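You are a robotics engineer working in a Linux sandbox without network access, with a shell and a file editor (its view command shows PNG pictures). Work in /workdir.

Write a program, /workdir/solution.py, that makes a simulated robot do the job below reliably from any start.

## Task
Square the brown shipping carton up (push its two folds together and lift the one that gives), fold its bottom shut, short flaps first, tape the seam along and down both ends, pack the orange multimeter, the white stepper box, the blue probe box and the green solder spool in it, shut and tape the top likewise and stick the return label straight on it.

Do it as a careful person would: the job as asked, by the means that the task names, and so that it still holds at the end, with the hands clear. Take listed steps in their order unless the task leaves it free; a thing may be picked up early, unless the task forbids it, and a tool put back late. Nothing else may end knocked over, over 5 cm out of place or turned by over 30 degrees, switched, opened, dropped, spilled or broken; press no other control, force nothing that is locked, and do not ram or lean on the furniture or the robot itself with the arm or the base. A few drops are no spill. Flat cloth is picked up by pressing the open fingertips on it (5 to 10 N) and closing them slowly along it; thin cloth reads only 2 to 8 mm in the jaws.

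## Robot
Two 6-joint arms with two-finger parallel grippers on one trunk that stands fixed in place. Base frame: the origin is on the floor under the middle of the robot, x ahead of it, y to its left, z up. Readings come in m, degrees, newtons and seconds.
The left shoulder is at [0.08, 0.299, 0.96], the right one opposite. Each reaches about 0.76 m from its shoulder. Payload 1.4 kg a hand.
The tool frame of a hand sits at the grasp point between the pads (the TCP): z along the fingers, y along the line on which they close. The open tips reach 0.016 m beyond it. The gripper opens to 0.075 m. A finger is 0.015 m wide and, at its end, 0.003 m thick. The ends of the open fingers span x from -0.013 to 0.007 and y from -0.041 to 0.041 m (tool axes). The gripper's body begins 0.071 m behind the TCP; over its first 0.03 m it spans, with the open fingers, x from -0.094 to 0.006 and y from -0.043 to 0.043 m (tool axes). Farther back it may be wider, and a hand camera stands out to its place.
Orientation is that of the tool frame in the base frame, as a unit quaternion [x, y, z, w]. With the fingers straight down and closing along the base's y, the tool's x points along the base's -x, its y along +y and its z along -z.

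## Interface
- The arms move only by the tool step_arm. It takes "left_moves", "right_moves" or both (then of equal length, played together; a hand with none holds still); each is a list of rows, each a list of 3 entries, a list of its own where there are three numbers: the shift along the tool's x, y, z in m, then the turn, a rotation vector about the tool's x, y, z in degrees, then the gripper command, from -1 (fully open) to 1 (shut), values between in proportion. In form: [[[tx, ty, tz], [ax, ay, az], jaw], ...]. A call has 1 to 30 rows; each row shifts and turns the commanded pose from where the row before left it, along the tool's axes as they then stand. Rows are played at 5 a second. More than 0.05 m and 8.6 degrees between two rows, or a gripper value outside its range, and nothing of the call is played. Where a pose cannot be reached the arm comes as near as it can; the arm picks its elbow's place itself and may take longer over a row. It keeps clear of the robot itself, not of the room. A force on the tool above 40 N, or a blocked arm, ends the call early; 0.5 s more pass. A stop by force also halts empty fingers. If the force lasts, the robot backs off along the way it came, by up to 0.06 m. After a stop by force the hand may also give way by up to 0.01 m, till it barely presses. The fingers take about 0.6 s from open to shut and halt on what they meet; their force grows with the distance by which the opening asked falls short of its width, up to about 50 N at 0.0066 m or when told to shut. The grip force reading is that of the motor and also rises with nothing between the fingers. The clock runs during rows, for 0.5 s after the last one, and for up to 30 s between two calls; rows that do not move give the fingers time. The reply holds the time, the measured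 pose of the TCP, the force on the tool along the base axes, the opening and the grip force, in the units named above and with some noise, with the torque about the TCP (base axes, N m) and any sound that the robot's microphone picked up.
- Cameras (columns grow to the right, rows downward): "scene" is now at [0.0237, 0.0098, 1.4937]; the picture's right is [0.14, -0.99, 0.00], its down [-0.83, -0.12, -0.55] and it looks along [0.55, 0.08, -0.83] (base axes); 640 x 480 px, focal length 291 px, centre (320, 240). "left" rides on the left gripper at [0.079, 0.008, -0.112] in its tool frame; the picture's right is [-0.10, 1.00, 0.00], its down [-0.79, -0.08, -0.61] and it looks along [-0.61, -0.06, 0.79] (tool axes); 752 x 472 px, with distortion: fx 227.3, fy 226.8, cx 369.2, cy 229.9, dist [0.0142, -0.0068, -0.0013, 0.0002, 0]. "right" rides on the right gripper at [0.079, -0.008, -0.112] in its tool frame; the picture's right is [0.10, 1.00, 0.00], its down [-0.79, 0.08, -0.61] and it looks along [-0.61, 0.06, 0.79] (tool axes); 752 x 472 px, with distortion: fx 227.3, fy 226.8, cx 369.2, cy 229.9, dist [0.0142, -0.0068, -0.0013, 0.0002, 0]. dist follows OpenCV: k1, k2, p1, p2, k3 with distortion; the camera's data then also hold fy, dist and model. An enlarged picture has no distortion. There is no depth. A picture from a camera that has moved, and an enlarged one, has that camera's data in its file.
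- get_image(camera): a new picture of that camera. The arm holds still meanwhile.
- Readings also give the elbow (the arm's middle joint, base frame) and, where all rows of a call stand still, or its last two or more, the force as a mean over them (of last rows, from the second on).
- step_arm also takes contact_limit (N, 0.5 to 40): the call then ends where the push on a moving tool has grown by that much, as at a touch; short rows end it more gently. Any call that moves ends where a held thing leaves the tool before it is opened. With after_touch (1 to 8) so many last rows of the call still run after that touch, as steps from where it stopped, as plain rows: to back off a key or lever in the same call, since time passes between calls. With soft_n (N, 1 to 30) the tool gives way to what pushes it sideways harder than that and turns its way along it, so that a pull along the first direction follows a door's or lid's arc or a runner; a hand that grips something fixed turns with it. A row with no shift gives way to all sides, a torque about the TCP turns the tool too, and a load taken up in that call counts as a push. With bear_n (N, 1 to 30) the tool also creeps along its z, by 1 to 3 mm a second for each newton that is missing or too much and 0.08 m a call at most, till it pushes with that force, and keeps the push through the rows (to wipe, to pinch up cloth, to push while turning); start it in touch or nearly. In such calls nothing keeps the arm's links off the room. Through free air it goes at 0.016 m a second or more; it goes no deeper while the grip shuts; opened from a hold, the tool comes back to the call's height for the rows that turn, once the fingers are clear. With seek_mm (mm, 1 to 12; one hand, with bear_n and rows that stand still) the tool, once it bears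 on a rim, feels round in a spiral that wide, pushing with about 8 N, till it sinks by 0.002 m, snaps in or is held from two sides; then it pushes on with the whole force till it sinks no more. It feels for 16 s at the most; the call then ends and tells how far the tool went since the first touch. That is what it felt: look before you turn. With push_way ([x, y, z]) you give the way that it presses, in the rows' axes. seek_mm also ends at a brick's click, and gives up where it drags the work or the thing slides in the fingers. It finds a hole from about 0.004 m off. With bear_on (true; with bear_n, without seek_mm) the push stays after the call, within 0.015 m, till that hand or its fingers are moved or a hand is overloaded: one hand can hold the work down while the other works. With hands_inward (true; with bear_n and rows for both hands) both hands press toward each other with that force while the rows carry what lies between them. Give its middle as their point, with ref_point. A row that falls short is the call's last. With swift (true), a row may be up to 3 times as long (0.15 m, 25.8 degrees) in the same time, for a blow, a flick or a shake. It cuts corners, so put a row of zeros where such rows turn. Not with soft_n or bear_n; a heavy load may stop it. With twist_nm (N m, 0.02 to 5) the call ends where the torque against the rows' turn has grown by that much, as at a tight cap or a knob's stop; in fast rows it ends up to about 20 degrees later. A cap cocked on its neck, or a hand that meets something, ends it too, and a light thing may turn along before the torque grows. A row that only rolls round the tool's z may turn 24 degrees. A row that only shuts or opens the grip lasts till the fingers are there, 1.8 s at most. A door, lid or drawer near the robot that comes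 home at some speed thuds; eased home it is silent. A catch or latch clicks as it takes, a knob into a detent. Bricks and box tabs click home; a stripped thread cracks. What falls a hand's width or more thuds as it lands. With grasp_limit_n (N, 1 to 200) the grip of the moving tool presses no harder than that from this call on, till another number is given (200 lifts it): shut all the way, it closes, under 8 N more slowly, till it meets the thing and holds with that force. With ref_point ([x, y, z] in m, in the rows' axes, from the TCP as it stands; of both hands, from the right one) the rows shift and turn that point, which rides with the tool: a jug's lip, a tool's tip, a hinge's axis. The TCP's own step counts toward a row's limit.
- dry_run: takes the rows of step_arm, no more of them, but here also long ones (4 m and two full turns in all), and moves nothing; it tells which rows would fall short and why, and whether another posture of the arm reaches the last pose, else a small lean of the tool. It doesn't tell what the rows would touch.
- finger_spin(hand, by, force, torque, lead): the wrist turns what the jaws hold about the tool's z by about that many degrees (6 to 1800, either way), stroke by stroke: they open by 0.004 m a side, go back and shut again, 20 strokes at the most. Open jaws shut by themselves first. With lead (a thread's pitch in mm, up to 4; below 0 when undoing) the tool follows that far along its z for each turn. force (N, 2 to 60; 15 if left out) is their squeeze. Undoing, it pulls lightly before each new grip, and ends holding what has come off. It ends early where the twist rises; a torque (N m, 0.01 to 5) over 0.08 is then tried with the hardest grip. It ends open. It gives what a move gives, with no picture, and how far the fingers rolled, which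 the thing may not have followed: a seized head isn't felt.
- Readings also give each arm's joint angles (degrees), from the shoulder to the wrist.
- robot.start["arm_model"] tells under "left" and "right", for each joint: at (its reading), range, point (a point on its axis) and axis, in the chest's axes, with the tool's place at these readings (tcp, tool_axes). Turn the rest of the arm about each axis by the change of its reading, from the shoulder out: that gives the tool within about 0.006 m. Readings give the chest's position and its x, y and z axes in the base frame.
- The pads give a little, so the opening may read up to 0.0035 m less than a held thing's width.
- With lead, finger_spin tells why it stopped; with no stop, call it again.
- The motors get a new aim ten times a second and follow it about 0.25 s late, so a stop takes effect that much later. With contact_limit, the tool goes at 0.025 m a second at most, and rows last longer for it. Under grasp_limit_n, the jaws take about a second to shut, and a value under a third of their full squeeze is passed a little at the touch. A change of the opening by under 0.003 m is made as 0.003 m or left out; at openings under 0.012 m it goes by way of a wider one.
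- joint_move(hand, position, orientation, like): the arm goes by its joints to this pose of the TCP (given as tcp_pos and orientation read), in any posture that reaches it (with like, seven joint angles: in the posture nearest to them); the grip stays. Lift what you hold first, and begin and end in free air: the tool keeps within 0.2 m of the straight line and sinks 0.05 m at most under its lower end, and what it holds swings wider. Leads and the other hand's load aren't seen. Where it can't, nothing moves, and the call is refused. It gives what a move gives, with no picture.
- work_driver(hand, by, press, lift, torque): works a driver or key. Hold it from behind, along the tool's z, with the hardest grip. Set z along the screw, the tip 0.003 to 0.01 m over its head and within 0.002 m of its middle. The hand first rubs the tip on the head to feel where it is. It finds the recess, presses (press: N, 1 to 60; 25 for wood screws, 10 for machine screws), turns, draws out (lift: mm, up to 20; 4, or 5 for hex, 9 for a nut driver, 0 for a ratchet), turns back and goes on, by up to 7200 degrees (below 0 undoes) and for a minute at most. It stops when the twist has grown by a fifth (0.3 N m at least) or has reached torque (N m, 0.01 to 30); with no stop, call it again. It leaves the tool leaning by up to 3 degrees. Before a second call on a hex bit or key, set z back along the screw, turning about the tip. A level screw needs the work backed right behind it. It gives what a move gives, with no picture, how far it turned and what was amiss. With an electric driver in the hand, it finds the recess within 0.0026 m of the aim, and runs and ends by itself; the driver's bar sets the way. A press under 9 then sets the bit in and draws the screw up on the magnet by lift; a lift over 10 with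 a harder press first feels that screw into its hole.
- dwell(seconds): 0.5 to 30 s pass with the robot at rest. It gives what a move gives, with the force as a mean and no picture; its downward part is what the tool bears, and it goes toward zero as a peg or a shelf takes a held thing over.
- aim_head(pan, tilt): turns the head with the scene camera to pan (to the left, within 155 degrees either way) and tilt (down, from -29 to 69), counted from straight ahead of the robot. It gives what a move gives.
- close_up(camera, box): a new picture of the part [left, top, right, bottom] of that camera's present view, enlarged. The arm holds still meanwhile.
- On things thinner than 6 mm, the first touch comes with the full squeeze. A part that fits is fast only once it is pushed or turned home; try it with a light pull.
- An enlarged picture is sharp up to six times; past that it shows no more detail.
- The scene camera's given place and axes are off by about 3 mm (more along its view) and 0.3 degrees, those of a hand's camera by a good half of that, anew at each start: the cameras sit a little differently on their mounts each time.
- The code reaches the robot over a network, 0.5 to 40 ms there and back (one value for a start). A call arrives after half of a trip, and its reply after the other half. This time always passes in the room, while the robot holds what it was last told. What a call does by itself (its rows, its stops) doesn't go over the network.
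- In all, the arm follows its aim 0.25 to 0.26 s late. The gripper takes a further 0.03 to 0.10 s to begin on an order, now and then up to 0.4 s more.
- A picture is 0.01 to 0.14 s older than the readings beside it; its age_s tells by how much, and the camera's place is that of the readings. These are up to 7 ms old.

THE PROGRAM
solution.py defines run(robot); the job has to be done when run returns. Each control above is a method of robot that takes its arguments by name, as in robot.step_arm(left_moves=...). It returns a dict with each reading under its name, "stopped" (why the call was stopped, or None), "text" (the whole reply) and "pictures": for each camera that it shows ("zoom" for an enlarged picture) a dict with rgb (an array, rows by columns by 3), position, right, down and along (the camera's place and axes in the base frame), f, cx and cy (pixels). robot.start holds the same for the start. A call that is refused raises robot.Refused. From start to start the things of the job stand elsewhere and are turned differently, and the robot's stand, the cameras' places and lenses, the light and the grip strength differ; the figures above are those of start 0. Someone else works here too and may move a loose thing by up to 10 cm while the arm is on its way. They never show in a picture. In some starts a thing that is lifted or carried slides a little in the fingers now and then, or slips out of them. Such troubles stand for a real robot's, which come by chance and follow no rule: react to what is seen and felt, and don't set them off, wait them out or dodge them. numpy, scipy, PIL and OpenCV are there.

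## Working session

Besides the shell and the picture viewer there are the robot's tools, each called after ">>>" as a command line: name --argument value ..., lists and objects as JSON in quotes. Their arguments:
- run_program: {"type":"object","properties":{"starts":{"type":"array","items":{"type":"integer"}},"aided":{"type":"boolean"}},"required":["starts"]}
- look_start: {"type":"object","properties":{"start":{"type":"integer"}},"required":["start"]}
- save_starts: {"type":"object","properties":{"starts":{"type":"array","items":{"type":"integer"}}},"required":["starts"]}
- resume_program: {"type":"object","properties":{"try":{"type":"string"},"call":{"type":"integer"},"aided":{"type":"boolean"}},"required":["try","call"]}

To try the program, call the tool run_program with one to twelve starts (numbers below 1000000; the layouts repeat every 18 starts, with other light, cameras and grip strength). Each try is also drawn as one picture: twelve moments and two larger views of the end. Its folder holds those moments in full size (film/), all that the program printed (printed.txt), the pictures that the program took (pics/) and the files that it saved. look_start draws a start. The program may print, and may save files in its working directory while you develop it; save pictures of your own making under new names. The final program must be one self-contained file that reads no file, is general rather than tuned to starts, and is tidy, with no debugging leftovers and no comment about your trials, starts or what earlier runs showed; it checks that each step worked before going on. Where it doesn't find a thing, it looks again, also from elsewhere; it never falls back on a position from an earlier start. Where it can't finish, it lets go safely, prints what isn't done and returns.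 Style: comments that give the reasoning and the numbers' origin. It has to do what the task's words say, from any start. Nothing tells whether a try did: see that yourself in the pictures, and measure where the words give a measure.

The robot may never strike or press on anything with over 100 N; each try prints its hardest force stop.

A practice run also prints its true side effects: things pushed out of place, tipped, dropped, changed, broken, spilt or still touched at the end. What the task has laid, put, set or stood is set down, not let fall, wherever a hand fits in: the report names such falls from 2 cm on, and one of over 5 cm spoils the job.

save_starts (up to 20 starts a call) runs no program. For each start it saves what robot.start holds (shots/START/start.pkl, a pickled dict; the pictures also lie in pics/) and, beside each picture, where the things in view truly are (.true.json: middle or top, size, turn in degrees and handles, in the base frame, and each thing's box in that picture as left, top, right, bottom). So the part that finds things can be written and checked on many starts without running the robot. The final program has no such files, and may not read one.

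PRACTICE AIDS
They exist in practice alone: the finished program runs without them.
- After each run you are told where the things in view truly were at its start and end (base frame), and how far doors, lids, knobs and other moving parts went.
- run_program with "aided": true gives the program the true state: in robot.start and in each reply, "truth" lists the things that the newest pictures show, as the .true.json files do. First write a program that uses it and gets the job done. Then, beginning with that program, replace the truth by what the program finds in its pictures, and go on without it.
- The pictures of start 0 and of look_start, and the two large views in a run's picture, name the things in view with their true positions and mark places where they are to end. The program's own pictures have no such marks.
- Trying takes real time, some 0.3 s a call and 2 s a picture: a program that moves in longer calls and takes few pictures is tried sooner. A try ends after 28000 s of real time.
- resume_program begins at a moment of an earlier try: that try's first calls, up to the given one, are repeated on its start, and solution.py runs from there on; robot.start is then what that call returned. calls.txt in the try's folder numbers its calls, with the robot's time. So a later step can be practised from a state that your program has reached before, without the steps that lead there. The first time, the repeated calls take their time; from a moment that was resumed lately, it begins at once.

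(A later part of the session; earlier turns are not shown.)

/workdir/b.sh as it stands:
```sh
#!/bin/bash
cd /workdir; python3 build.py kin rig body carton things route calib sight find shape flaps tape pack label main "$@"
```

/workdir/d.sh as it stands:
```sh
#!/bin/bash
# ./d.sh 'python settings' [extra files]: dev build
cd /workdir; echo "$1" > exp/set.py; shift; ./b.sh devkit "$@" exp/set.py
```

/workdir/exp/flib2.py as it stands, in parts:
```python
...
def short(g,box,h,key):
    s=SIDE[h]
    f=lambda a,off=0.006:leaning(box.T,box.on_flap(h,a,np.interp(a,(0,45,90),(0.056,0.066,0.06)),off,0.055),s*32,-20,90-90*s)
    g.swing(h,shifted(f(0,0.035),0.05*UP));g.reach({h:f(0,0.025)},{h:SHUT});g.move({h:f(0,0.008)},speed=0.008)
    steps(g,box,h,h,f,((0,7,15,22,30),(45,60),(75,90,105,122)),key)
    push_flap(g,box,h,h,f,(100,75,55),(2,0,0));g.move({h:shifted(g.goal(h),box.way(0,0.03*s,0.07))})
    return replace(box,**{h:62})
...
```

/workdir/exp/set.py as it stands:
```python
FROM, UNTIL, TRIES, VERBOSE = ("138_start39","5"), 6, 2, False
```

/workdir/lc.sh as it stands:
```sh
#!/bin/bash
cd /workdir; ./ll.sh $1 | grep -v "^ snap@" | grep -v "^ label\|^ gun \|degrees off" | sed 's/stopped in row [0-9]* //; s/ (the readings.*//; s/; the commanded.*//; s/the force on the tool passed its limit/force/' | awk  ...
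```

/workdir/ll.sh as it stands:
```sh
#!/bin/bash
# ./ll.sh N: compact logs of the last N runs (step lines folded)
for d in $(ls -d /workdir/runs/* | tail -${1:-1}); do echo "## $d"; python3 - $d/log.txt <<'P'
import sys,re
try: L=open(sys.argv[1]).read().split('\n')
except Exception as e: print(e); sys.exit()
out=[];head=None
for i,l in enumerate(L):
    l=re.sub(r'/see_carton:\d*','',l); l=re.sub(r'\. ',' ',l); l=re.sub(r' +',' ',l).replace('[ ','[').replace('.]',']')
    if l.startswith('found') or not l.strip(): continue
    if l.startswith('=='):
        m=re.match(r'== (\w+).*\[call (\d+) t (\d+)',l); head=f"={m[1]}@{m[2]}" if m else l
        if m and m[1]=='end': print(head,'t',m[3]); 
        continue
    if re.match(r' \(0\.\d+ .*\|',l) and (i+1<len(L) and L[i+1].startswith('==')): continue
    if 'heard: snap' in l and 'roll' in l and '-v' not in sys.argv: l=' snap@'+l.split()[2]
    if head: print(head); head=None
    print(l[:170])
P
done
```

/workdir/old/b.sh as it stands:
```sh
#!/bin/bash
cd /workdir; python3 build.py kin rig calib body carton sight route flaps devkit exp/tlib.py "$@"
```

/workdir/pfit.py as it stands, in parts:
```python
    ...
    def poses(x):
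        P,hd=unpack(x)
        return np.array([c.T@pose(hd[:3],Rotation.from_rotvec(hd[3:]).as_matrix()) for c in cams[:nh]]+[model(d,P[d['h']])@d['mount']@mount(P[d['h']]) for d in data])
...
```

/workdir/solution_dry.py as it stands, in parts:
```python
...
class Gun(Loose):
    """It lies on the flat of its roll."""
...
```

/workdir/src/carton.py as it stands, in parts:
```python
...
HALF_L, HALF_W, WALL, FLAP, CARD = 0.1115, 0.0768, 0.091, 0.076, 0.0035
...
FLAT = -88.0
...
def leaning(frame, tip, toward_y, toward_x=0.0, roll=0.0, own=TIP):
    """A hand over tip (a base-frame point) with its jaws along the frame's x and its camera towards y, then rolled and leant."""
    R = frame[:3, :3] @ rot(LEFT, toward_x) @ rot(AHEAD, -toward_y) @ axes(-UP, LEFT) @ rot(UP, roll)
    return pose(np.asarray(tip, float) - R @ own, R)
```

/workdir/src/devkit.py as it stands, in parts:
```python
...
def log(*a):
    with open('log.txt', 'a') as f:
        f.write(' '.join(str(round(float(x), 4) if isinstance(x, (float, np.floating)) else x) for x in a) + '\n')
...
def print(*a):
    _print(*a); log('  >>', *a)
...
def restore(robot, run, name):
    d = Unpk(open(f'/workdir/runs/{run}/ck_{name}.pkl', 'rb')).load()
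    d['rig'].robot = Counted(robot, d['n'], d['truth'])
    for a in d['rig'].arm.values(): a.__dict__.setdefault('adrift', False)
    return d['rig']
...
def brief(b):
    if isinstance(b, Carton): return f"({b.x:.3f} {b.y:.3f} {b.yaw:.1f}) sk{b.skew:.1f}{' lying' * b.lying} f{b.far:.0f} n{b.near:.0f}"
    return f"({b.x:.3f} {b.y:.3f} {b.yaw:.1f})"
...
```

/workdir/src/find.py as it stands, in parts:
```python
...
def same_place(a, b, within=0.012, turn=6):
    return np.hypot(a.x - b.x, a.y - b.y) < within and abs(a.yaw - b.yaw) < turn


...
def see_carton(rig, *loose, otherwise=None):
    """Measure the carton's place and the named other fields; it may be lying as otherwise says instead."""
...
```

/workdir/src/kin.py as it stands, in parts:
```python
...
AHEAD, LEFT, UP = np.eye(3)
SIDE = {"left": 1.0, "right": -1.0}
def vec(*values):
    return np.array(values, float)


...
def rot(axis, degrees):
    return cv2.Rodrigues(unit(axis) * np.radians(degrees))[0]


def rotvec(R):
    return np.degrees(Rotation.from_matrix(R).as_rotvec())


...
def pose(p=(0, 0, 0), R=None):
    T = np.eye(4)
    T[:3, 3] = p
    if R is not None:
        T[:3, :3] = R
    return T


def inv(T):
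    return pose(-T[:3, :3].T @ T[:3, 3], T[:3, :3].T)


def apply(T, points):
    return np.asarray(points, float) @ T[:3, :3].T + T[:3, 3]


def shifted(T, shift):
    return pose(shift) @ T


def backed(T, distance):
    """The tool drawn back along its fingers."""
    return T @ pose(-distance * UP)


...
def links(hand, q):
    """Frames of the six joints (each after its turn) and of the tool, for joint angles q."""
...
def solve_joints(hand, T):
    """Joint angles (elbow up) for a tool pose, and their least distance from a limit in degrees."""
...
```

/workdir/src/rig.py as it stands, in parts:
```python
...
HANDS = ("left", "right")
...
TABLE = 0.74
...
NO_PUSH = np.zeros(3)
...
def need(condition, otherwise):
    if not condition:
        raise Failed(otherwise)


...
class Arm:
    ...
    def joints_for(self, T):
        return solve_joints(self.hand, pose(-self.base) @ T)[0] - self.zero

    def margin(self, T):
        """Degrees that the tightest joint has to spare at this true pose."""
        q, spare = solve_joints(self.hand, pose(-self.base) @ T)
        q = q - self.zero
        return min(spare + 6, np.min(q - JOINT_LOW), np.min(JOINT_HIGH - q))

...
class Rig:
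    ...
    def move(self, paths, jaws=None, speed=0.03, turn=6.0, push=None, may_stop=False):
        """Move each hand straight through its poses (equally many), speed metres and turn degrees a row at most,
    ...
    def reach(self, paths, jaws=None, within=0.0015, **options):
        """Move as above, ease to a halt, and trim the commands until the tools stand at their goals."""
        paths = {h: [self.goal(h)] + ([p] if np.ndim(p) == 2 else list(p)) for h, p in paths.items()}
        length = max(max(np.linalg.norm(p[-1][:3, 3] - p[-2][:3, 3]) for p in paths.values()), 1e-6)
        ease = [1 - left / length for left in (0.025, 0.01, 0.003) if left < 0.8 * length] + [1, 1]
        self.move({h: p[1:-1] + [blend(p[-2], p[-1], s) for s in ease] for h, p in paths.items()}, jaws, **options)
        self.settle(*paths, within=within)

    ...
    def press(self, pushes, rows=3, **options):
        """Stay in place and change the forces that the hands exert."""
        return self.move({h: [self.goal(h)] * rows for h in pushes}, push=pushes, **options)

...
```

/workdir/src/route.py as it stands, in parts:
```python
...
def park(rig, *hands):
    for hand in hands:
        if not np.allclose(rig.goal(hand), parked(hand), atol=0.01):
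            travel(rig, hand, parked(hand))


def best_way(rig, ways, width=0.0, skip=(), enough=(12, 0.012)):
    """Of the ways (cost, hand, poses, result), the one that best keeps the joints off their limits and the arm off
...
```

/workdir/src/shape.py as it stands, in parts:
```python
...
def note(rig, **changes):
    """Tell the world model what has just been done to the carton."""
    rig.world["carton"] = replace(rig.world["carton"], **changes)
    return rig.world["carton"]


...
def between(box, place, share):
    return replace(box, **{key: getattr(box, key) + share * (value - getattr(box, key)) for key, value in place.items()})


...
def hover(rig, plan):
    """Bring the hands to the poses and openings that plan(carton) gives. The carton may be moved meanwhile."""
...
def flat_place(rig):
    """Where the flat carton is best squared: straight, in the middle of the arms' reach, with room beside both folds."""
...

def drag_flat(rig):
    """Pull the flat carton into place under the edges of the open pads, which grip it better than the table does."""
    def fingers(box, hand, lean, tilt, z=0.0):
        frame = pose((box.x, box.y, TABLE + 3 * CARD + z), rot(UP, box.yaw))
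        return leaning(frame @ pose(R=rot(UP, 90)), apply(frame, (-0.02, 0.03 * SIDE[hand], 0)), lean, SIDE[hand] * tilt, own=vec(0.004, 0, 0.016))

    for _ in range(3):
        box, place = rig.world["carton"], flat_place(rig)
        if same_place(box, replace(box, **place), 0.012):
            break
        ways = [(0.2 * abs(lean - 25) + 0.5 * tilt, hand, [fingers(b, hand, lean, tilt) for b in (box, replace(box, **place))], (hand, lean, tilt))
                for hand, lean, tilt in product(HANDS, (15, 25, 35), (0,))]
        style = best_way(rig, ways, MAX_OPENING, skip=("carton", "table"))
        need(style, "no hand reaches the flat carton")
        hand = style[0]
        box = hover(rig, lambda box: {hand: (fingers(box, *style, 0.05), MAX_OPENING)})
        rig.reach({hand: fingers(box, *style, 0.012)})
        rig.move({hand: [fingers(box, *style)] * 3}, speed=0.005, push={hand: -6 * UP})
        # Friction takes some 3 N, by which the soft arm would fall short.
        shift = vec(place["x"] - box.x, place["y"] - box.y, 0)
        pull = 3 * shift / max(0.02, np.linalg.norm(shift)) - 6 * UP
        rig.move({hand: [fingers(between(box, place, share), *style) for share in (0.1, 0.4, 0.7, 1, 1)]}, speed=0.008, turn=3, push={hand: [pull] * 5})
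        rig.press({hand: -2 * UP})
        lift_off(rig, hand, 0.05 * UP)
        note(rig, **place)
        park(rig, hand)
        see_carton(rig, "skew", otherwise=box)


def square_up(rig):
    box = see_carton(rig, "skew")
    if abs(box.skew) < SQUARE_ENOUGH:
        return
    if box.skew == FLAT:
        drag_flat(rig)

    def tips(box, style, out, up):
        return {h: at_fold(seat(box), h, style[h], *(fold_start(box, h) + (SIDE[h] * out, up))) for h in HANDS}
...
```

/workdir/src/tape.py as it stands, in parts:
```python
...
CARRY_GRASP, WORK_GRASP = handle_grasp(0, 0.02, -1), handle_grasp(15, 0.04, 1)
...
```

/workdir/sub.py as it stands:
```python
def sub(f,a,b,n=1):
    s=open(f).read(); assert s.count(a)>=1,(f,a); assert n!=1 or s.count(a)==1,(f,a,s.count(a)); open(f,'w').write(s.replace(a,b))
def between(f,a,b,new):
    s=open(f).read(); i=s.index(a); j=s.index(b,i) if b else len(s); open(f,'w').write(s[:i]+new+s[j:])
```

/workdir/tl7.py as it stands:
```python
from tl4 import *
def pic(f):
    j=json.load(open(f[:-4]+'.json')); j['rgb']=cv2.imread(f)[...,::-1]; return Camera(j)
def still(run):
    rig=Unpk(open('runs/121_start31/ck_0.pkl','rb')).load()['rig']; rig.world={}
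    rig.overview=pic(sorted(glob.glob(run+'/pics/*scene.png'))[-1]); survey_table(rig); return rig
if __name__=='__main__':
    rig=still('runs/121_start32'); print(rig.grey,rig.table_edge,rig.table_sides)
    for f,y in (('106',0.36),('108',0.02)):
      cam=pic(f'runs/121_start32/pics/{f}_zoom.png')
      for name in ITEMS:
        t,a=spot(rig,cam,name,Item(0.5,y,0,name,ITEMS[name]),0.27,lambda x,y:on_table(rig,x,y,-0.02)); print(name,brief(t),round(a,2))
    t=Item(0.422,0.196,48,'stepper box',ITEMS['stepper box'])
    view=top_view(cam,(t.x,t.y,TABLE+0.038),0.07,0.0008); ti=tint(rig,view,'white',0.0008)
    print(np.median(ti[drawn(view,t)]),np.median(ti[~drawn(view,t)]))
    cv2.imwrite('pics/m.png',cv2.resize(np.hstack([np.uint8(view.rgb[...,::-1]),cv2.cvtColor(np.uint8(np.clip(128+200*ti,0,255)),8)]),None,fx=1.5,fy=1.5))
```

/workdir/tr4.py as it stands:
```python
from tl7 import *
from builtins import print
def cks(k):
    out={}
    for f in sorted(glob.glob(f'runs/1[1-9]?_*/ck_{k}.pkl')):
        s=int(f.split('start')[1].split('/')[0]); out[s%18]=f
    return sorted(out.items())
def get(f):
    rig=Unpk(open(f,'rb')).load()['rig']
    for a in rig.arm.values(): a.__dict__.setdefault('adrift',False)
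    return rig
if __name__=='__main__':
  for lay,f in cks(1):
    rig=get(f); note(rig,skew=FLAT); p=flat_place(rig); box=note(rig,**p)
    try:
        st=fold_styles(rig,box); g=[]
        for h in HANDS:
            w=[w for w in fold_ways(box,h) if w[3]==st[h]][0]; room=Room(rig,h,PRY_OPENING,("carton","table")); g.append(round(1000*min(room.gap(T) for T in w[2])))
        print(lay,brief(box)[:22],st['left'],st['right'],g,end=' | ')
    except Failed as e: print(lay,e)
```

>>> resume_program --try "138_start39" --call 301 --aided true

```text
start 39: the program ran to its end; ended at 887 s after 134 calls; force stops 0; side effects: none; picture: runs/141_start39/film.png
truly, at the start (base frame, m): brown shipping carton middle [0.488, -0.007, 0.742], turned -68.0 degrees; orange multimeter middle [0.455, 0.197, 0.755], turned -74.0 degrees; brown shipping carton inside top [0.451, -0.022, 0.818], turned -68.0 degrees; white stepper box middle [0.573, 0.225, 0.759], turned -19.0 degrees; blue probe box middle [0.497, 0.356, 0.752], turned -65.0 degrees; green solder spool middle [0.5, -0.49, 0.754], turned 175.0 degrees; return label middle [0.692, 0.257, 0.815], turned -61.0 degrees; white sleeve middle [0.449, 0.538, 0.762], turned 90.0 degrees; white sleeve middle [0.449, 0.564, 0.762], turned 90.0 degrees; white sleeve middle [0.449, 0.512, 0.762], turned 90.0 degrees; red thumb nut middle [0.408, 0.634, 0.746], turned -90.0 degrees; white sleeve middle [0.449, 0.486, 0.762], turned 90.0 degrees; brown shipping carton front bottom flap middle [0.41, -0.039, 0.742], turned to 0.0 degrees (shut 90.0, open 0.0); brown shipping carton left bottom flap middle [0.401, -0.005, 0.748], turned to 0.0 degrees (shut 90.0, open 0.0); brown shipping carton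 back bottom flap middle [0.467, -0.178, 0.751], turned to 0.0 degrees (shut 90.0, open 0.0); ball castor middle [0.494, 0.525, 0.765], turned -90.0 degrees
truly, at the end (base frame, m): brown shipping carton middle [0.419, -0.088, 0.861], turned -34.0 degrees; orange multimeter middle [0.455, 0.197, 0.755], turned -74.0 degrees; brown shipping carton inside top [0.462, -0.025, 0.901], turned -34.0 degrees; white stepper box middle [0.573, 0.225, 0.759], turned -19.0 degrees; blue probe box middle [0.497, 0.356, 0.752], turned -65.0 degrees; green solder spool middle [0.5, -0.49, 0.754], turned 175.0 degrees; return label middle [0.692, 0.257, 0.815], turned -61.0 degrees; red thumb nut middle [0.408, 0.634, 0.746], turned -90.0 degrees; white sleeve middle [0.449, 0.564, 0.762], turned 90.0 degrees; white sleeve middle [0.449, 0.538, 0.762], turned 90.0 degrees; white sleeve middle [0.449, 0.512, 0.762], turned 90.0 degrees; white sleeve middle [0.449, 0.486, 0.762], turned 90.0 degrees; red thumb nut middle [0.408, 0.69, 0.746], turned -90.0 degrees; ball castor middle [0.494, 0.525, 0.765], turned -90.0 degrees; red thumb nut middle [0.459, 0.634, 0.746], turned -90.0 degrees; digit tube middle [0.507, -0.619, 0.778], turned -82.0 degrees
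truly, parts that move: brown shipping carton front bottom flap turns from 90 (shut) to 0 (open) degrees: 0 at the start, -1.4 to 90.3 on the way, 90.2 at the end; brown shipping carton left bottom flap turns from 90 (shut) to 0 (open) degrees: 0 at the start, 0 to 90 on the way, 90 at the end; brown shipping carton back bottom flap turns from 90 (shut) to 0 (open) degrees: 0 at the start, 0 to 90.3 on the way, 90.3 at the end; brown shipping carton right bottom flap turns from 90 (shut) to 0 (open) degrees: 87 at the start, 86.9 to 90 on the way, 90 at the end; brown shipping carton right wall turns from 90 (shut) to 0 (open) degrees: 88.6 at the start, 87.4 to 88.6 on the way, 87.4 at the end; brown shipping carton left wall turns from 90 (shut) to 0 (open) degrees: 88.6 at the start, 87.4 to 88.6 on the way, 87.4 at the end; brown shipping carton back wall turns from 90 (shut) to 0 (open) degrees: 91.4 at the start, 91.4 to 92.6 on the way, 92.6 at the end; brown shipping carton front top flap turns from 90 (shut) to 0 (open) degrees: 0.2 at the start, 0.1 to 3.4 on the way, 1.4 at the end
```

```bash
cd /workdir && ./lc.sh 1 | sed 's/fB=90 LB=90 BB=90//'
```

```text
## /workdir/runs/141_start39
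=5@301 (0.454 -0.032 55.5) sk-3.0 f30 n-1
f0 327 l:[56 31 55] m[-4 -0 1] r:[-75 4 35] m[-1 -1 0] [0.421, -0.089, 0.862] y-35 t90 LB=83 BB=32 LW=89 RB=87 
f60 329 l:[33 27 37] m[2 -4 6] r:[-77 4 35] m[-3 -1 0] [0.419, -0.091, 0.862] y-36 t90 LB=86 BB=54 LW=87 RB=89 
f75 331 l:[25 24 26] m[3 -7 8] r:[-77 4 35] m[-3 -1 0] [0.419, -0.091, 0.862] y-36 t90 LB=87 BB=67 LW=87 RB=89 
f90 333 l:[17 28 5] m[3 -3 1] r:[-78 4 35] m[-4 -1 0] [0.419, -0.091, 0.862] y-36 t90 LB=90 BB=90 LW=87 RB=90 
n15.0 347 l:[10 29 5] m[-5 -2 1] r:[-58 2 60] m[9 -2 7] [0.419, -0.092, 0.861] y-36 t90 fB=21 LB=90 BB=90 LW=87 RB=90 
n30.0 349 l:[9 30 5] m[-5 -1 1] r:[-41 1 56] m[12 -3 5] [0.418, -0.092, 0.861] y-36 t90 fB=35 LB=90 BB=90 LW=87 RB=90 
n60.0 351 l:[11 29 5] m[-4 -2 1] r:[-23 1 36] m[7 -3 4] [0.418, -0.093, 0.861] y-36 t90 fB=58 LB=90 BB=90 LW=87 RB=90 
n90.0 353 l:[12 28 5] m[-3 -3 1] r:[-16 1 3] m[7 -3 -2] [0.418, -0.093, 0.861] y-36 t90  LW=87 fT=3 RB=90 
=6@359 =end@435 t 887 
```

```bash
cd /workdir && cut -c1-200 runs/138_start40/log.txt | head -30; cut -c1-200 runs/138_start39/log.txt | head -8; ls runs/138_start40/s_* | head; cat src/route.py | sed -n 1,98p
```

```text
found {'leaflet': '(0.660 0.107 -1.4)', 'carton': '(0.475 0.047 12.1) sk-88.0 lying f0 n0', 'gun': '(0.411 -0.230 5.3)', 'feeder': '(0.626 0.419 -21.6)', 'multimeter': '(0.398 0.384 -13.6)', 'stepper 
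== 0 feel for the table [call 96 t 68]
== 1 square the carton up [call 116 t 152]
    see 133 drag_flat:1458/see_carton:2468 (0.480 0.080 -8.0) sk-88.0 lying f0 n0 -> (0.482 0.084 4.6) sk-88.0 lying f0 n0 | [0.483, 0.164, 0.742] y-85 t0 
    see 145 drag_flat:1458/see_carton:2468 (0.480 0.080 -8.0) sk-88.0 lying f0 n0 -> (0.482 0.084 4.6) sk-88.0 lying f0 n0 | [0.483, 0.164, 0.742] y-85 t0 
    see 158 drag_flat:1458/see_carton:2468 (0.480 0.080 -8.0) sk-88.0 lying f0 n0 -> (0.482 0.084 4.6) sk-88.0 lying f0 n0 | [0.483, 0.164, 0.742] y-85 t0 
  >> mishap: there is no room at the carton's folds
    at mishap [158] l: p[0.24  0.56  1.065] miss[0.5 0.6 5.3] F[ 1. -0. -5.] w0.0749 r: p[ 0.239 -0.56   1.079] miss[-0.9 -0.2 13.7] F[ 2. -2. -0.] w0.0
     [0.483, 0.164, 0.742] y-85 t0 
    see 174 drag_flat:1458/see_carton:2468 (0.480 0.080 -8.0) sk-88.0 lying f0 n0 -> (0.482 0.084 4.6) sk-88.0 lying f0 n0 | [0.483, 0.164, 0.742] y-85 t0 
    see 185 drag_flat:1458/see_carton:2468 (0.480 0.080 -8.0) sk-88.0 lying f0 n0 -> (0.482 0.084 4.6) sk-88.0 lying f0 n0 | [0.483, 0.163, 0.742] y-85 t0 
    see 198 drag_flat:1458/see_carton:2468 (0.480 0.080 -8.0) sk-88.0 lying f0 n0 -> (0.482 0.084 4.6) sk-88.0 lying f0 n0 | [0.483, 0.163, 0.742] y-85 t0 
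  >> mishap: there is no room at the carton's folds
    at mishap [198] l: p[0.241 0.561 1.066] miss[1.6 0.9 6.2] F[ 0. -0. -4.] w0.0749 r: p[ 0.238 -0.558  1.081] miss[-1.4  1.2 15.5] F[ 1. -0. -1.] w0.0
     [0.483, 0.163, 0.742] y-85 t0 
    see 213 drag_flat:1458/see_carton:2468 (0.480 0.080 -8.0) sk-88.0 lying f0 n0 -> (0.482 0.084 4.6) sk-88.0 lying f0 n0 | [0.483, 0.163, 0.742] y-85 t0 
    see 224 drag_flat:1458/see_carton:2468 (0.480 0.080 -8.0) sk-88.0 lying f0 n0 -> (0.482 0.084 4.6) sk-88.0 lying f0 n0 | [0.483, 0.163, 0.742] y-85 t0 
    see 236 drag_flat:1458/see_carton:2468 (0.480 0.080 -8.0) sk-88.0 lying f0 n0 -> (0.482 0.084 4.6) sk-88.0 lying f0 n0 | [0.483, 0.163, 0.742] y-85 t0 
  >> mishap: there is no room at the carton's folds
    at mishap [236] l: p[0.241 0.559 1.065] miss[ 1.  -0.4  5. ] F[ 1. -2. -4.] w0.0749 r: p[ 0.238 -0.558  1.081] miss[-1.7  2.  15.8] F[ 0. -0.  0.] w0.0
     [0.483, 0.163, 0.742] y-85 t0 
    see 252 drag_flat:1458/see_carton:2468 (0.480 0.080 -8.0) sk-88.0 lying f0 n0 -> (0.482 0.084 4.6) sk-88.0 lying f0 n0 | [0.483, 0.163, 0.742] y-85 t0 
    see 265 drag_flat:1458/see_carton:2468 (0.480 0.080 -8.0) sk-88.0 lying f0 n0 -> (0.482 0.084 4.6) sk-88.0 lying f0 n0 | [0.483, 0.163, 0.742] y-85 t0 
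    see 278 drag_flat:1458/see_carton:2468 (0.480 0.080 -8.0) sk-88.0 lying f0 n0 -> (0.482 0.084 4.6) sk-88.0 lying f0 n0 | [0.483, 0.163, 0.742] y-85 t0 
  >> mishap: there is no room at the carton's folds
    at mishap [278] l: p[0.238 0.561 1.066] miss[-1.4  1.4  6. ] F[ 2.  0. -4.] w0.0749 r: p[ 0.238 -0.557  1.081] miss[-1.8  2.6 16.1] F[ 0.  0. -0.] w0.0
     [0.483, 0.163, 0.742] y-85 t0 
FAILED: there is no room at the carton's folds
found {'leaflet': '(0.685 -0.040 -1.7)', 'carton': '(0.500 -0.084 23.0) sk-88.0 lying f0 n0', 'gun': '(0.441 -0.392 8.5)', 'feeder': '(0.670 0.251 29.5)', 'multimeter': '(0.437 0.192 -73.9)', 'stepper
== 0 feel for the table [call 96 t 74]
== 1 square the carton up [call 113 t 148]
    see 129 drag_flat:1458/see_carton:2468 (0.495 -0.070 -8.0) sk-88.0 lying f0 n0 -> (0.498 -0.061 -1.2) sk-88.0 lying f0 n0 | [0.515, 0.018, 0.742] y-91 t0 
    see 144 drag_flat:1458/see_carton:2468 (0.495 -0.070 -8.0) sk-88.0 lying f0 n0 -> (0.499 -0.063 -1.1) sk-88.0 lying f0 n0 | [0.515, 0.017, 0.742] y-91 t0 
    see 159 drag_flat:1458/see_carton:2468 (0.495 -0.070 -8.0) sk-88.0 lying f0 n0 -> (0.499 -0.063 -1.1) sk-88.0 lying f0 n0 | [0.515, 0.016, 0.742] y-91 t0 
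     (0.507 -0.098 1.9) sk-4.0 lying f0 n0 | [0.521, -0.088, 0.742] y-88 t0 
== 2 stand it up, bottom on top [call 195 t 349]
runs/138_start40/s_0159_mishap.json
runs/138_start40/s_0159_mishap.png
runs/138_start40/s_0199_mishap.json
runs/138_start40/s_0199_mishap.png
runs/138_start40/s_0237_mishap.json
runs/138_start40/s_0237_mishap.png
runs/138_start40/s_0279_mishap.json
runs/138_start40/s_0279_mishap.png
from things import *


def other(hand):
    return "left" if hand == "right" else "right"


class Room:
    """What one arm, and the thing in its hand, has to keep clear of just now."""

    def __init__(self, rig, hand, width=None, skip=()):
        self.hand, self.arm = hand, rig.arm[hand]
        self.own = np.vstack([hand_balls(hand, rig.width(hand) if width is None else width), self.arm.load])
        self.blocks = [block for name, thing in rig.world.items() if name not in skip for block in thing.blocks()]
        second = other(hand)
        self.second = arm_balls(second, rig.goal(second), np.vstack([hand_balls(second, rig.width(second)), rig.arm[second].load]))

    def gap(self, T):
        balls = arm_balls(self.hand, T, self.own)
        apart = cdist(balls[:, :3], self.second[:, :3]) - balls[:, 3:] - self.second[:, 3]
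        return min(clearance(balls, self.blocks), apart.min())


def joint_path(arm, postures):
    """Tool poses along straight lines in joint space, about 0.025 m or 5 degrees apart."""
    path = []
    for a, b in zip(postures, postures[1:]):
        count = 1 + int(np.max(np.abs(b - a) / (3, 3, 3, 5, 5, 6)))
        path += [arm.true_pose(q, 0) for q in np.linspace(a, b, count + 1)[1:]]
    return path


def travel(rig, hand, T, jaw=None, speed=0.045, wanted=0.035):
    """A long way through free air. Tipping the whole arm back about its shoulder, or lifting the hand at both ends,
    takes it over what is in the way, and drawing the elbow in takes it round; all are used as little as will do."""
    def via(E, lift, back, drawn_in):
        q = arm.joints_for(shifted(E, lift * UP)) + vec(0, -back - drawn_in, drawn_in, 0, 0, 0)
        return np.clip(q, JOINT_LOW + 3, JOINT_HIGH - 3)

    arm = rig.arm[hand]
    T = arm.eased(T)
    need(arm.margin(T) > -2, "a pose is out of the %s arm's reach" % hand)
    room = Room(rig, hand)
    ends = room.gap(arm.goal), room.gap(T)
    best = (-np.inf, None)
    detours = product((0, 8, 18, 30), (0, 8, 18, 30), (0, 30), (0, 0.07, 0.14))
    for first, last, drawn_in, lift in sorted(detours, key=lambda detour: vec(1, 1, 1, 300) @ detour):
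        path = joint_path(arm, [arm.joints_for(arm.goal), via(arm.goal, lift, first, drawn_in), via(T, lift, last, drawn_in), arm.joints_for(T)])
        score = np.inf
        for P in path:
            # Near either end the gap need only grow with the distance from that end.
            due = min(wanted, *(gap - 0.003 + 0.3 * np.linalg.norm(P[:3, 3] - E[:3, 3]) for gap, E in zip(ends, (arm.goal, T))))
            score = min(score, room.gap(P) - due)
            if score < best[0]:
                break
        if score > best[0]:
            best = (score, path)
        if score >= 0:
            break
    need(best[0] > -0.02, "the %s arm finds no free way" % hand)
    rig.move({hand: best[1]}, None if jaw is None else {hand: jaw}, speed=speed, turn=speed * 180, push={hand: NO_PUSH})
    # In free air friction keeps no joint more than 3 degrees behind its command.
    if np.abs(rig.lag(hand) - arm.bend).max() > 5:
        rig.go_to_aim(hand)


def draw_back(rig, hand, shift, **options):
    """Shift an empty hand, pitched if need be: near the arm's full stretch friction reads as a large force."""
    rig.move({hand: rig.arm[hand].eased(shifted(rig.goal(hand), shift), 14)}, **options)


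def parked(hand):
    """High and to the side, out of the head camera's view of the table."""
    return pose((0.24, SIDE[hand] * 0.56, 1.06), axes((0.3, SIDE[hand] * 0.3, -1), (-1, 0, 0)))


def park(rig, *hands):
    for hand in hands:
        if not np.allclose(rig.goal(hand), parked(hand), atol=0.01):
            travel(rig, hand, parked(hand))


def best_way(rig, ways, width=0.0, skip=(), enough=(12, 0.012)):
    """Of the ways (cost, hand, poses, result), the one that best keeps the joints off their limits and the arm off
    other things: a degree or a millimetre short of enough counts as one unit of cost. None if there is none."""
    rooms = {hand: Room(rig, hand, width, skip) for hand in HANDS}
    best = (np.inf, None)
    for cost, hand, poses, result in sorted(ways, key=lambda way: way[0]):
        if cost >= best[0]:
            break
        margin = min(rig.arm[hand].margin(T) for T in poses)
        cost += max(0, enough[0] - margin)
        if margin > 0 and cost < best[0]:
            gap = min(rooms[hand].gap(T) for T in poses)
            cost += 1000 * max(0, enough[1] - gap)
            if gap > 0.002 and cost < best[0]:
                best = (cost, result)
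    return best[1]
```

View /workdir/runs/138_start40/s_0159_mishap.png

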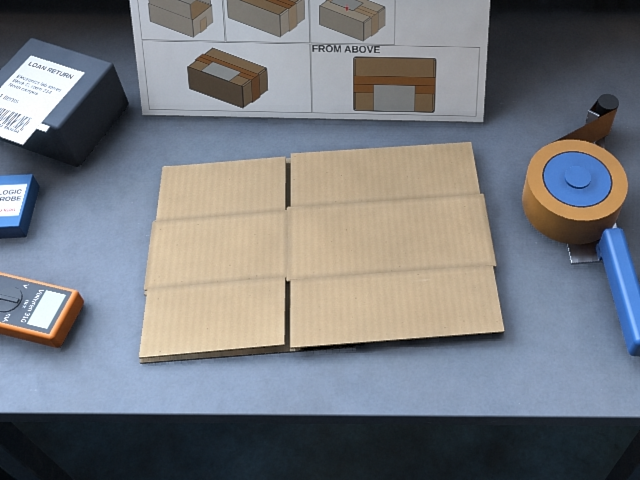

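```bash
cd /workdir && cat > e1.py <<'EOF'
from sub import *
between('src/shape.py','def drag_flat','def square_up','''def drag_flat(rig):
    """Pull the flat carton into place under the edges of the open pads, which grip it better than the table does.
    It takes a hand near each end to turn it."""
    def fingers(box, hand, lean, z=0.0):
        frame = pose((box.x, box.y, TABLE + 3 * CARD + z), rot(UP, box.yaw))
        return leaning(frame @ pose(R=rot(UP, 90)), apply(frame, (0, 0.14 * SIDE[hand], 0)), lean, own=vec(0.004, 0, 0.016))

    def both(box, z=0.0):
        return {hand: fingers(box, hand, leans[hand], z) for hand in HANDS}

    for _ in range(3):
        box, place = rig.world["carton"], flat_place(rig)
        if same_place(box, replace(box, **place), 0.01, 4):
            break
        leans = {hand: best_way(rig, [(0.2 * abs(lean - 25), hand, [fingers(b, hand, lean) for b in (box, replace(box, **place))], lean) for lean in (5, 15, 25, 35)],
                                0.03, skip=("carton", "table")) for hand in HANDS}
        need(all(leans.values()), "the hands do not reach the flat carton")
        box = hover(rig, lambda box: {hand: (T, 0.03) for hand, T in both(box, 0.05).items()})
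        rig.reach(both(box, 0.012))
        rig.move({hand: [T] * 3 for hand, T in both(box).items()}, speed=0.005, push=dict.fromkeys(HANDS, -6 * UP))
        # Friction takes some 3 N from each hand, by which the soft arm would fall short.
        path = [both(between(box, place, share)) for share in (0, 0.1, 0.4, 0.7, 1, 1)]
        shifts = {hand: path[-1][hand][:3, 3] - path[0][hand][:3, 3] for hand in HANDS}
        rig.move({hand: [poses[hand] for poses in path[1:]] for hand in HANDS}, speed=0.008, turn=3,
                 push={hand: [3 * shift / max(0.01, np.linalg.norm(shift)) - 6 * UP] * 5 for hand, shift in shifts.items()})
        rig.press(dict.fromkeys(HANDS, -2 * UP))
        rig.move({hand: [shifted(T, up * UP) for up in (0.003, 0.003, 0.05)] for hand, T in path[-1].items()}, push=dict.fromkeys(HANDS, [NO_PUSH] * 3))
        note(rig, **place)
        park(rig, *HANDS)
        see_carton(rig, "skew", otherwise=box)


''')
EOF
python3 e1.py; cat > ts4.py <<'EOF'
from tr4 import *
def fingers(box, hand, lean, z=0.0):
    frame = pose((box.x, box.y, TABLE + 3 * CARD + z), rot(UP, box.yaw))
    return leaning(frame @ pose(R=rot(UP, 90)), apply(frame, (0, 0.14 * SIDE[hand], 0)), lean, own=vec(0.004, 0, 0.016))
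for lay,f in cks(1):
    rig=get(f); box=note(rig,skew=FLAT); place=flat_place(rig)
    leans = {hand: best_way(rig, [(0.2 * abs(lean - 25), hand, [fingers(b, hand, lean) for b in (box, replace(box, **place))], lean) for lean in (5, 15, 25, 35)],0.03, skip=("carton", "table")) for hand in HANDS}
    print(lay,brief(box)[:20],[round(float(v),2) for v in place.values()],list(leans.values()),[round(min(rig.arm[h].margin(fingers(b,h,leans[h] or 25,z)) for b in (box, replace(box, **place)) for z in (0,0.05))) for h in HANDS])
EOF
./d.sh 'FROM, UNTIL, TRIES, VERBOSE = ("138_start40","1"), 2, 2, False'; python3 ts4.py
```

```text
0 (0.482 0.054 0.4) sk [0.47, 0.03, 0.0] [25, 25] [62, 62]
1 (0.407 -0.045 9.8) s [0.42, -0.07, 0.0] [25, 25] [58, 47]
2 (0.479 0.050 0.3) sk [0.47, 0.05, 0.0] [25, 25] [65, 63]
3 (0.500 -0.084 23.0)  [0.5, -0.07, -8.0] [25, 25] [45, 54]
4 (0.475 0.047 12.1) s [0.48, 0.12, 0.0] [25, 25] [59, 52]
5 (0.335 -0.064 4.1) s [0.42, -0.06, 0.0] [25, 25] [48, 32]
6 (0.487 -0.010 0.4) s [0.47, -0.05, 0.0] [25, 25] [62, 62]
7 (0.435 -0.001 0.6) s [0.42, -0.03, 0.0] [25, 25] [64, 53]
8 (0.395 0.031 -0.5) s [0.42, 0.04, 0.0] [25, 25] [49, 54]
9 (0.470 0.052 3.1) sk [0.48, 0.0, 0.0] [25, 25] [62, 64]
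10 (0.511 -0.019 2.0) s [0.48, -0.03, 0.0] [25, 25] [58, 65]
11 (0.388 -0.046 4.3) s [0.43, -0.02, -8.0] [25, 25] [57, 46]
12 (0.431 -0.054 -18.5) [0.48, -0.01, 0.0] [25, 25] [66, 46]
13 (0.529 0.099 0.1) sk [0.48, 0.07, 0.0] [25, 25] [63, 41]
14 (0.491 -0.103 10.0)  [0.48, -0.07, 15.0] [25, 25] [58, 63]
15 (0.471 0.005 13.4) s [0.48, 0.04, 0.0] [25, 25] [65, 60]
16 (0.446 -0.027 15.8)  [0.48, -0.03, 0.0] [25, 25] [61, 67]
17 (0.374 0.108 2.8) sk [0.45, 0.09, 0.0] [25, 25] [35, 62]
```

```bash
cd /workdir && cat > e1.py <<'EOF'
from sub import *
f='src/shape.py'
between(f,'    def fingers(box, hand, lean, z=0.0):','    for _ in range(3):\n        box, place','''    def both(box, z=0.0):
        frame = pose((box.x, box.y, TABLE + 3 * CARD + z), rot(UP, box.yaw + 90))
        return {hand: leaning(frame, apply(frame, 0.14 * SIDE[hand] * AHEAD), 25, own=vec(0.004, 0, 0.016)) for hand in HANDS}

''')
between(f,'        leans = {hand: best_way','        box = hover(rig, lambda box: {hand: (T, 0.03)','')
EOF
python3 e1.py; ./d.sh 'FROM, UNTIL, TRIES, VERBOSE = ("138_start40","1"), 2, 2, False'
```

```text
(no output)
```

>>> resume_program --try "138_start40" --call 116 --aided true

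```text
start 40: the program ran to its end; ended at 449 s after 98 calls; force stops 1, the hardest at 40 N; side effects: none; picture: runs/142_start40/film.png
truly, at the start (base frame, m): brown shipping carton middle [0.468, 0.128, 0.742], turned -78.0 degrees; orange multimeter middle [0.406, 0.39, 0.755], turned 167.0 degrees; brown shipping carton inside top [0.43, 0.12, 0.818], turned -78.0 degrees; white stepper box middle [0.376, 0.506, 0.759], turned -147.0 degrees; blue probe box middle [0.531, 0.438, 0.752], turned -86.0 degrees; green solder spool middle [0.371, -0.354, 0.754], turned -171.0 degrees; return label middle [0.637, 0.428, 0.815], turned -111.0 degrees; brown shipping carton back bottom flap middle [0.417, -0.036, 0.751], turned to 0.0 degrees (shut 90.0, open 0.0); brown shipping carton front bottom flap middle [0.386, 0.111, 0.742], turned to 0.0 degrees (shut 90.0, open 0.0); brown shipping carton left bottom flap middle [0.383, 0.146, 0.748], turned to 0.0 degrees (shut 90.0, open 0.0); brown shipping carton back wall middle [0.499, -0.018, 0.751], turned to 178.0 degrees (shut 90.0, open 0.0); brown shipping carton left wall middle [0.461, 0.163, 0.748], turned to 2.0 degrees (shut 90.0, open 0.0); brown shipping carton left top flap middle [0.539, 0.179, 0.748], turned to 0.0 degrees (shut 90.0, open 0.0); brown shipping carton back top flap middle [0.581, -0.001, 0.751], turned to 0.0 degrees (shut 90.0, open 0.0); blue tape gun middle [0.508, -0.203, 0.769], turned 5.0 degrees; brown shipping carton front top flap middle [0.55, 0.146, 0.742], turned to 0.0 degrees (shut 90.0, open 0.0)
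truly, at the end (base frame, m): brown shipping carton middle [0.359, 0.012, 0.861], turned -90.0 degrees; orange multimeter middle [0.406, 0.39, 0.755], turned 167.0 degrees; brown shipping carton inside top [0.436, 0.012, 0.901], turned -90.0 degrees; white stepper box middle [0.376, 0.506, 0.759], turned -147.0 degrees; blue probe box middle [0.531, 0.438, 0.752], turned -86.0 degrees; green solder spool middle [0.371, -0.354, 0.754], turned -171.0 degrees; return label middle [0.637, 0.428, 0.815], turned -111.0 degrees; white sleeve middle [0.399, 0.636, 0.762], turned 90.0 degrees; digit tube middle [0.457, -0.561, 0.778], turned -65.0 degrees; digit tube middle [0.457, -0.515, 0.778], turned -104.0 degrees; white sleeve middle [0.399, 0.662, 0.762], turned 90.0 degrees; digit tube middle [0.457, -0.469, 0.778], turned -82.0 degrees; white sleeve middle [0.399, 0.688, 0.762], turned 90.0 degrees; white sleeve middle [0.399, 0.714, 0.762], turned 90.0 degrees; ball castor middle [0.444, 0.675, 0.765], turned -90.0 degrees; digit tube middle [0.509, -0.561, 0.778], turned -118.0 degrees
truly, parts that move: brown shipping carton back bottom flap turns from 90 (shut) to 0 (open) degrees: 0 at the start, -9.2 to 0.4 on the way, 0.2 at the end; brown shipping carton front bottom flap turns from 90 (shut) to 0 (open) degrees: 0 at the start, 0 to 0.1 on the way, 0.1 at the end; brown shipping carton left bottom flap turns from 90 (shut) to 0 (open) degrees: 0 at the start, 0 to 0 on the way, 0 at the end; brown shipping carton back wall turns from 90 (shut) to 0 (open) degrees: 178 at the start, 45 to 178 on the way, 96.9 at the end; brown shipping carton left wall turns from 90 (shut) to 0 (open) degrees: 2 at the start, 2 to 135 on the way, 83.1 at the end; brown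 shipping carton left top flap turns from 90 (shut) to 0 (open) degrees: 0 at the start, 0 to 0 on the way, 0 at the end; brown shipping carton back top flap turns from 90 (shut) to 0 (open) degrees: 0 at the start, 0 to 0 on the way, -0 at the end; brown shipping carton front top flap turns from 90 (shut) to 0 (open) degrees: 0 at the start, 0 to 0.1 on the way, 0.1 at the end
```

```bash
cd /workdir && ./lc.sh 1 | sed 's/fB=90 LB=90 BB=90//'; grep -h "out of reach\|no way" runs/138_start44/log.txt runs/134_start53/log.txt | cut -c1-700 | head -5
```

```text
## /workdir/runs/142_start40
=1@116  STOPPED call 173 square_up:1477 (right hand): force at 40 N
=end@214 t 448 
  NOTE 769 go_down_on:1218/come_over:1196 right hand out of reach, approached as far as the arm can: r
  >> mishap: it found no way there; nothing moved
  NOTE 783 go_down_on:1218/come_over:1196 right hand out of reach, approached as far as the arm can: r
  >> mishap: it found no way there; nothing moved
  NOTE 795 come_over:1195/travel:761 right hand out of reach, approached as far as the arm can: r
```

```bash
cd /workdir && grep -B3 -A12 "== 15" runs/138_start44/log.txt | cut -c1-220 | tail -14; sed -n 765,772p runs/138_start44/calls.txt | cut -c1-250; sed -n 78,125p src/devkit.py | cut -c1-200; sed -n 1,127p src/kin.py | grep -n "JOINT_\|^def \|^[A-Z_, ]* = " | cut -c1-170
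```

```text
     (0.440 -0.034 54.6) sk2.4 f50 n41 | [0.484, 0.025, 0.787] y-36 t90 
== 15 tape the top [call 761 t 1656]
  NOTE 769 go_down_on:1218/come_over:1196 right hand out of reach, approached as far as the arm can: r
  >> mishap: it found no way there; nothing moved
    at mishap [770] l: p[0.237 0.561 1.068] miss[-3.1  1.7  7.2] F[ 1.  0. -4.] w0.0639 r: p[ 0.282 -0.384  0.826] miss[0. 0. 0.] F[ 6. -3. -2.] w0.0478
     [0.484, 0.025, 0.787] y-36 t90 
  NOTE 783 go_down_on:1218/come_over:1196 right hand out of reach, approached as far as the arm can: r
  >> mishap: it found no way there; nothing moved
    at mishap [784] l: p[0.236 0.562 1.071] miss[-3.9  2.8 10. ] F[ 1.  0. -2.] w0.0639 r: p[ 0.283 -0.384  0.825] miss[0. 0. 0.] F[-4.  2.  0.] w0.0478
     [0.484, 0.025, 0.787] y-36 t90 
  NOTE 795 come_over:1195/travel:761 right hand out of reach, approached as far as the arm can: r
  >> mishap: it found no way there; nothing moved
    at mishap [796] l: p[0.235 0.563 1.072] miss[-4.6  3.3 11.6] F[ 1.  1. -1.] w0.0639 r: p[ 0.278 -0.382  0.826] miss[0. 0. 0.] F[-2. -2.  3.] w0.0478
     [0.484, 0.025, 0.787] y-36 t90 
765 1657.4 s close_up
766 1657.8 s close_up
767 1668.6 s step_arm
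768 1669.7 s step_arm
769 1670.4 s step_arm
770 1670.4 s close_up
771 1670.5 s get_image
772 1671.6 s step_arm
    _clear_hands(rig)
_go_to_aim = Rig.go_to_aim
def go_to_aim(self, hand):
    before = self.lag(hand) - self.arm[hand].bend; _go_to_aim(self, hand)
    if 'swing' not in where() and np.abs(before).max() > 3.5: log('   resync', self.robot.n, where().split('/')[0], hand[0], before.round(), '->', (self.lag(hand) - self.arm[hand].bend).round())
Rig.go_to_aim = go_to_aim
class Stop(Exception): pass
def after(rig, i): pass
def trial(robot):
    steps, first = job(), 0
    if FROM: rig, first = restore(robot, *FROM), int(FROM[1])
    else:
        rig = Rig(Counted(robot)); attempt(rig, get_bearings); attempt(rig, find_all)
        log('found', {k: brief(v) for k, v in rig.world.items() if hasattr(v, 'x')}, 'edge', rig.table_edge)
    for i, (name, step) in list(enumerate(steps))[first:UNTIL + 1]:
        checkpoint(str(i), rig); log(f'== {i} {name} [call {rig.robot.n} t {rig.reply["t"]:.0f}]')
        attempt(rig, step, TRIES)
        if SNAPS and i: snap(rig, f'step{i}'); log('    ', brief(rig.world['carton']), '|', true_carton(rig))
        after(rig, i)
    checkpoint(str(i + 1), rig); log(f'== end [call {rig.robot.n} t {rig.reply["t"]:.0f}]')
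def run(robot):
    try: trial(robot)
    except Stop: pass
    except Failed as e: log('FAILED:', e)
    except Exception: log(traceback.format_exc()[-1500:])
def trace(*names, rows=False):
    """log forces after each move made directly by these functions"""
    plain = Rig.move
    def wrapped(self, paths, *a, **k):
        ok = plain(self, paths, *a, **k)
        w = where()
        if any(n in w.split('/')[-1] for n in names) and not any(x.name == 'settle' for x in traceback.extract_stack()):
            log('   ', w.split('/')[-1], f'[{self.robot.n}]', *[f"{h[0]}: tip{apply(self.at(h), self.arm[h].push_at)} miss{(self.miss(h)*1000).round(0)} F{self.force(h).round(0)}" for h in paths])
        return ok
    Rig.move = wrapped
def trace_local(*names):
    """like trace, in the carton's frame, with the force from the servo lag"""
    plain = Rig.move
    def wrapped(self, paths, *a, **k):
        ok = plain(self, paths, *a, **k)
        w = where()
        if any(n in w.split('/')[-1] for n in names) and not any(x.name == 'settle' for x in traceback.extract_stack()):
            C = self.world['carton'].T; R = C[:3, :3].T
            log('   ', w.split('/')[0][-4:], f'[{self.robot.n}]', *[f"{h[0]}: at{(1000*apply(inv(C) @ self.at(h), self.arm[h].push_at)).round(0)} miss{(R@self.miss(h)*1000).round(0)} F{(R@self.force(h
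        return ok
    Rig.move = wrapped
def film(*names, half=0.22):
    """a picture after each move made directly by these functions"""
12:AHEAD, LEFT, UP = np.eye(3)
13:SIDE = {"left": 1.0, "right": -1.0}
16:def vec(*values):
20:def unit(v):
24:def rot(axis, degrees):
28:def rotvec(R):
32:def wrap(angle, period=360.0):
36:def pose(p=(0, 0, 0), R=None):
37:    T = np.eye(4)
44:def inv(T):
48:def apply(T, points):
52:def shifted(T, shift):
56:def backed(T, distance):
61:def axes(z, x):
68:def blend(A, B, s):
74:UPPER_ARM, FOREARM, FOREARM_RISE, WRIST_LINK, HAND, HAND_OFFSET = 0.264, 0.245, 0.060, 0.074, 0.1663, 0.044
75:SHOULDER_Z, YAW_AXIS_X, YAW_AXIS_Y, SHOULDER_AHEAD = 0.96, 0.06, 0.30, 0.02
76:JOINT_LOW = vec(-148, -88, 2, -88, 2, -118)
77:JOINT_HIGH = vec(173, 118, 175, 88, 178, 118)
80:def links(hand, q):
91:        T = T @ pose(offset, rot(axis, angle))
97:def solve_joints(hand, T):
100:    R = T[:3, :3]
119:    return q, min(np.min(q - JOINT_LOW), np.min(JOINT_HIGH - q), stretch)
122:def joint_torques(hand, q, point, force):
```

```bash
cd /workdir && cat > exp/two.py <<'EOF'
def trial(robot):
    rig = restore(robot, *FROM); arm = rig.arm['right']
    g = rig.world['gun']; log(brief(g), arm.base.round(3), arm.zero.round(1))
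    def ask(T):
        A = links('right', arm.joints_for(T))[-1]; step = inv(arm.aim) @ A
        r = rig.robot.dry_run(right_moves=[[step[:3, 3].tolist(), rotvec(step[:3, :3]).tolist(), 0.0]])
        return solve_joints('right', A)[0].round(), A[:3,3].round(3), r
    q, p, r = ask(backed(g.T @ WORK_GRASP, 0.06)); log(q, p, {k: v for k, v in r.items() if k != 'pictures'})
    for x in (0.24, 0.26, 0.28, 0.30, 0.32):
      for y in (-0.3, -0.4):
        for yaw in (40, 64, -56):
          out=[]
          for G in (WORK_GRASP, CARRY_GRASP):
            for up in (0, 0.06):
                T = backed(Gun(x, y, yaw).T @ G, up)
                if arm.margin(T) < 0: out.append('-'); continue
                q, p, r = ask(T); t = r['text']
                out.append('ok' if 'short' not in t and 'not' not in t else str(q.astype(int)) + t[20:70])
          if any(len(o) > 2 for o in out): log(x, y, yaw, out)
EOF
./d.sh 'FROM, UNTIL, TRIES, VERBOSE = ("138_start44","15"), 2, 2, False' exp/two.py
```

```text
(no output)
```

>>> resume_program --try "138_start44" --call 761

```text
start 44: the program ran to its end; ended at 1657 s after 101 calls; force stops 3, the hardest at 40 N; side effects: none; picture: runs/143_start44/film.png
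truly, at the start (base frame, m): brown shipping carton middle [0.397, 0.103, 0.742], turned -91.0 degrees; orange multimeter middle [0.434, 0.44, 0.755], turned 166.0 degrees; brown shipping carton inside top [0.357, 0.103, 0.818], turned -91.0 degrees; white stepper box middle [0.338, 0.399, 0.759], turned -118.0 degrees; blue probe box middle [0.316, 0.287, 0.752], turned 146.0 degrees; green solder spool middle [0.39, -0.402, 0.754], turned -159.0 degrees; return label middle [0.546, 0.382, 0.815], turned -109.0 degrees; digit tube middle [0.407, -0.519, 0.778], turned -82.0 degrees; digit tube middle [0.459, -0.519, 0.778], turned -95.0 degrees; brown shipping carton left bottom flap middle [0.318, 0.139, 0.748], turned to 0.0 degrees (shut 90.0, open 0.0); digit tube middle [0.407, -0.565, 0.778], turned -104.0 degrees; blue tape gun middle [0.452, -0.249, 0.769], turned -5.0 degrees; brown shipping carton left wall middle [0.398, 0.138, 0.748], turned to 2.0 degrees (shut 90.0, open 0.0); digit tube middle [0.459, -0.565, 0.778], turned -78.0 degrees; brown shipping carton front bottom flap middle [0.313, 0.104, 0.742], turned to 0.0 degrees (shut 90.0, open 0.0); tube rack middle [0.433, -0.565, 0.748], turned -90.0 degrees
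truly, at the end (base frame, m): brown shipping carton middle [0.484, 0.025, 0.787], turned -36.0 degrees; orange multimeter middle [0.44, 0.014, 0.762], turned 54.0 degrees; brown shipping carton inside top [0.439, -0.037, 0.748], turned -36.0 degrees; white stepper box middle [0.403, -0.029, 0.766], turned 144.0 degrees; blue probe box middle [0.515, -0.046, 0.759], turned 54.0 degrees; green solder spool middle [0.467, -0.076, 0.761], turned -24.0 degrees; return label middle [0.546, 0.382, 0.815], turned -109.0 degrees; white sleeve middle [0.349, 0.586, 0.762], turned 90.0 degrees; white sleeve middle [0.349, 0.612, 0.762], turned 90.0 degrees; digit tube middle [0.407, -0.565, 0.778], turned -104.0 degrees; digit tube middle [0.407, -0.519, 0.778], turned -82.0 degrees; white sleeve middle [0.349, 0.638, 0.762], turned 90.0 degrees; digit tube middle [0.407, -0.611, 0.778], turned -65.0 degrees; white sleeve middle [0.349, 0.664, 0.762], turned 90.0 degrees; ball castor middle [0.394, 0.625, 0.765], turned -90.0 degrees; digit tube middle [0.459, -0.565, 0.778], turned -78.0 degrees
truly, parts that move: brown shipping carton left bottom flap turns from 90 (shut) to 0 (open) degrees: 0 at the start, 0 to 128.4 on the way, 89.7 at the end; brown shipping carton left wall turns from 90 (shut) to 0 (open) degrees: 2 at the start, 2 to 135 on the way, 87.5 at the end; brown shipping carton front bottom flap turns from 90 (shut) to 0 (open) degrees: 0 at the start, -15.3 to 90.3 on the way, 90 at the end; brown shipping carton left top flap turns from 90 (shut) to 0 (open) degrees: 0 at the start, 0 to 114.6 on the way, 88.8 at the end; brown shipping carton front top flap turns from 90 (shut) to 0 (open) degrees: 0 at the start, -9.5 to 90.3 on the way, 52.9 at the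 end; brown shipping carton back top flap turns from 90 (shut) to 0 (open) degrees: 0 at the start, -1.2 to 86.6 on the way, 42.7 at the end; brown shipping carton back wall turns from 90 (shut) to 0 (open) degrees: 178 at the start, 45 to 178 on the way, 92.5 at the end; brown shipping carton back bottom flap turns from 90 (shut) to 0 (open) degrees: 0 at the start, -14 to 90.3 on the way, 90 at the end
```

```bash
cd /workdir && cut -c1-600 runs/143*/log.txt | head -3;  cut -c1-220 runs/143*/log.txt | sed -n 4,20p
```

```text
(0.261 -0.399 38.8) [ 0.013 -0.003  0.008] [ 0.7  0.8  0.7  1.2 -0.4  0.6]
[-44.  -1. 150.  26.  76.  97.] [ 0.274 -0.392  0.821] {'stopped': None, 'text': 'every row is in reach', 'every row is in reach': ''}
0.24 -0.4 40 ['[-44  14 156   5  75  96]l short: row 1 (row 1: the arm would meet the robo', 'ok', 'ok', 'ok']
```

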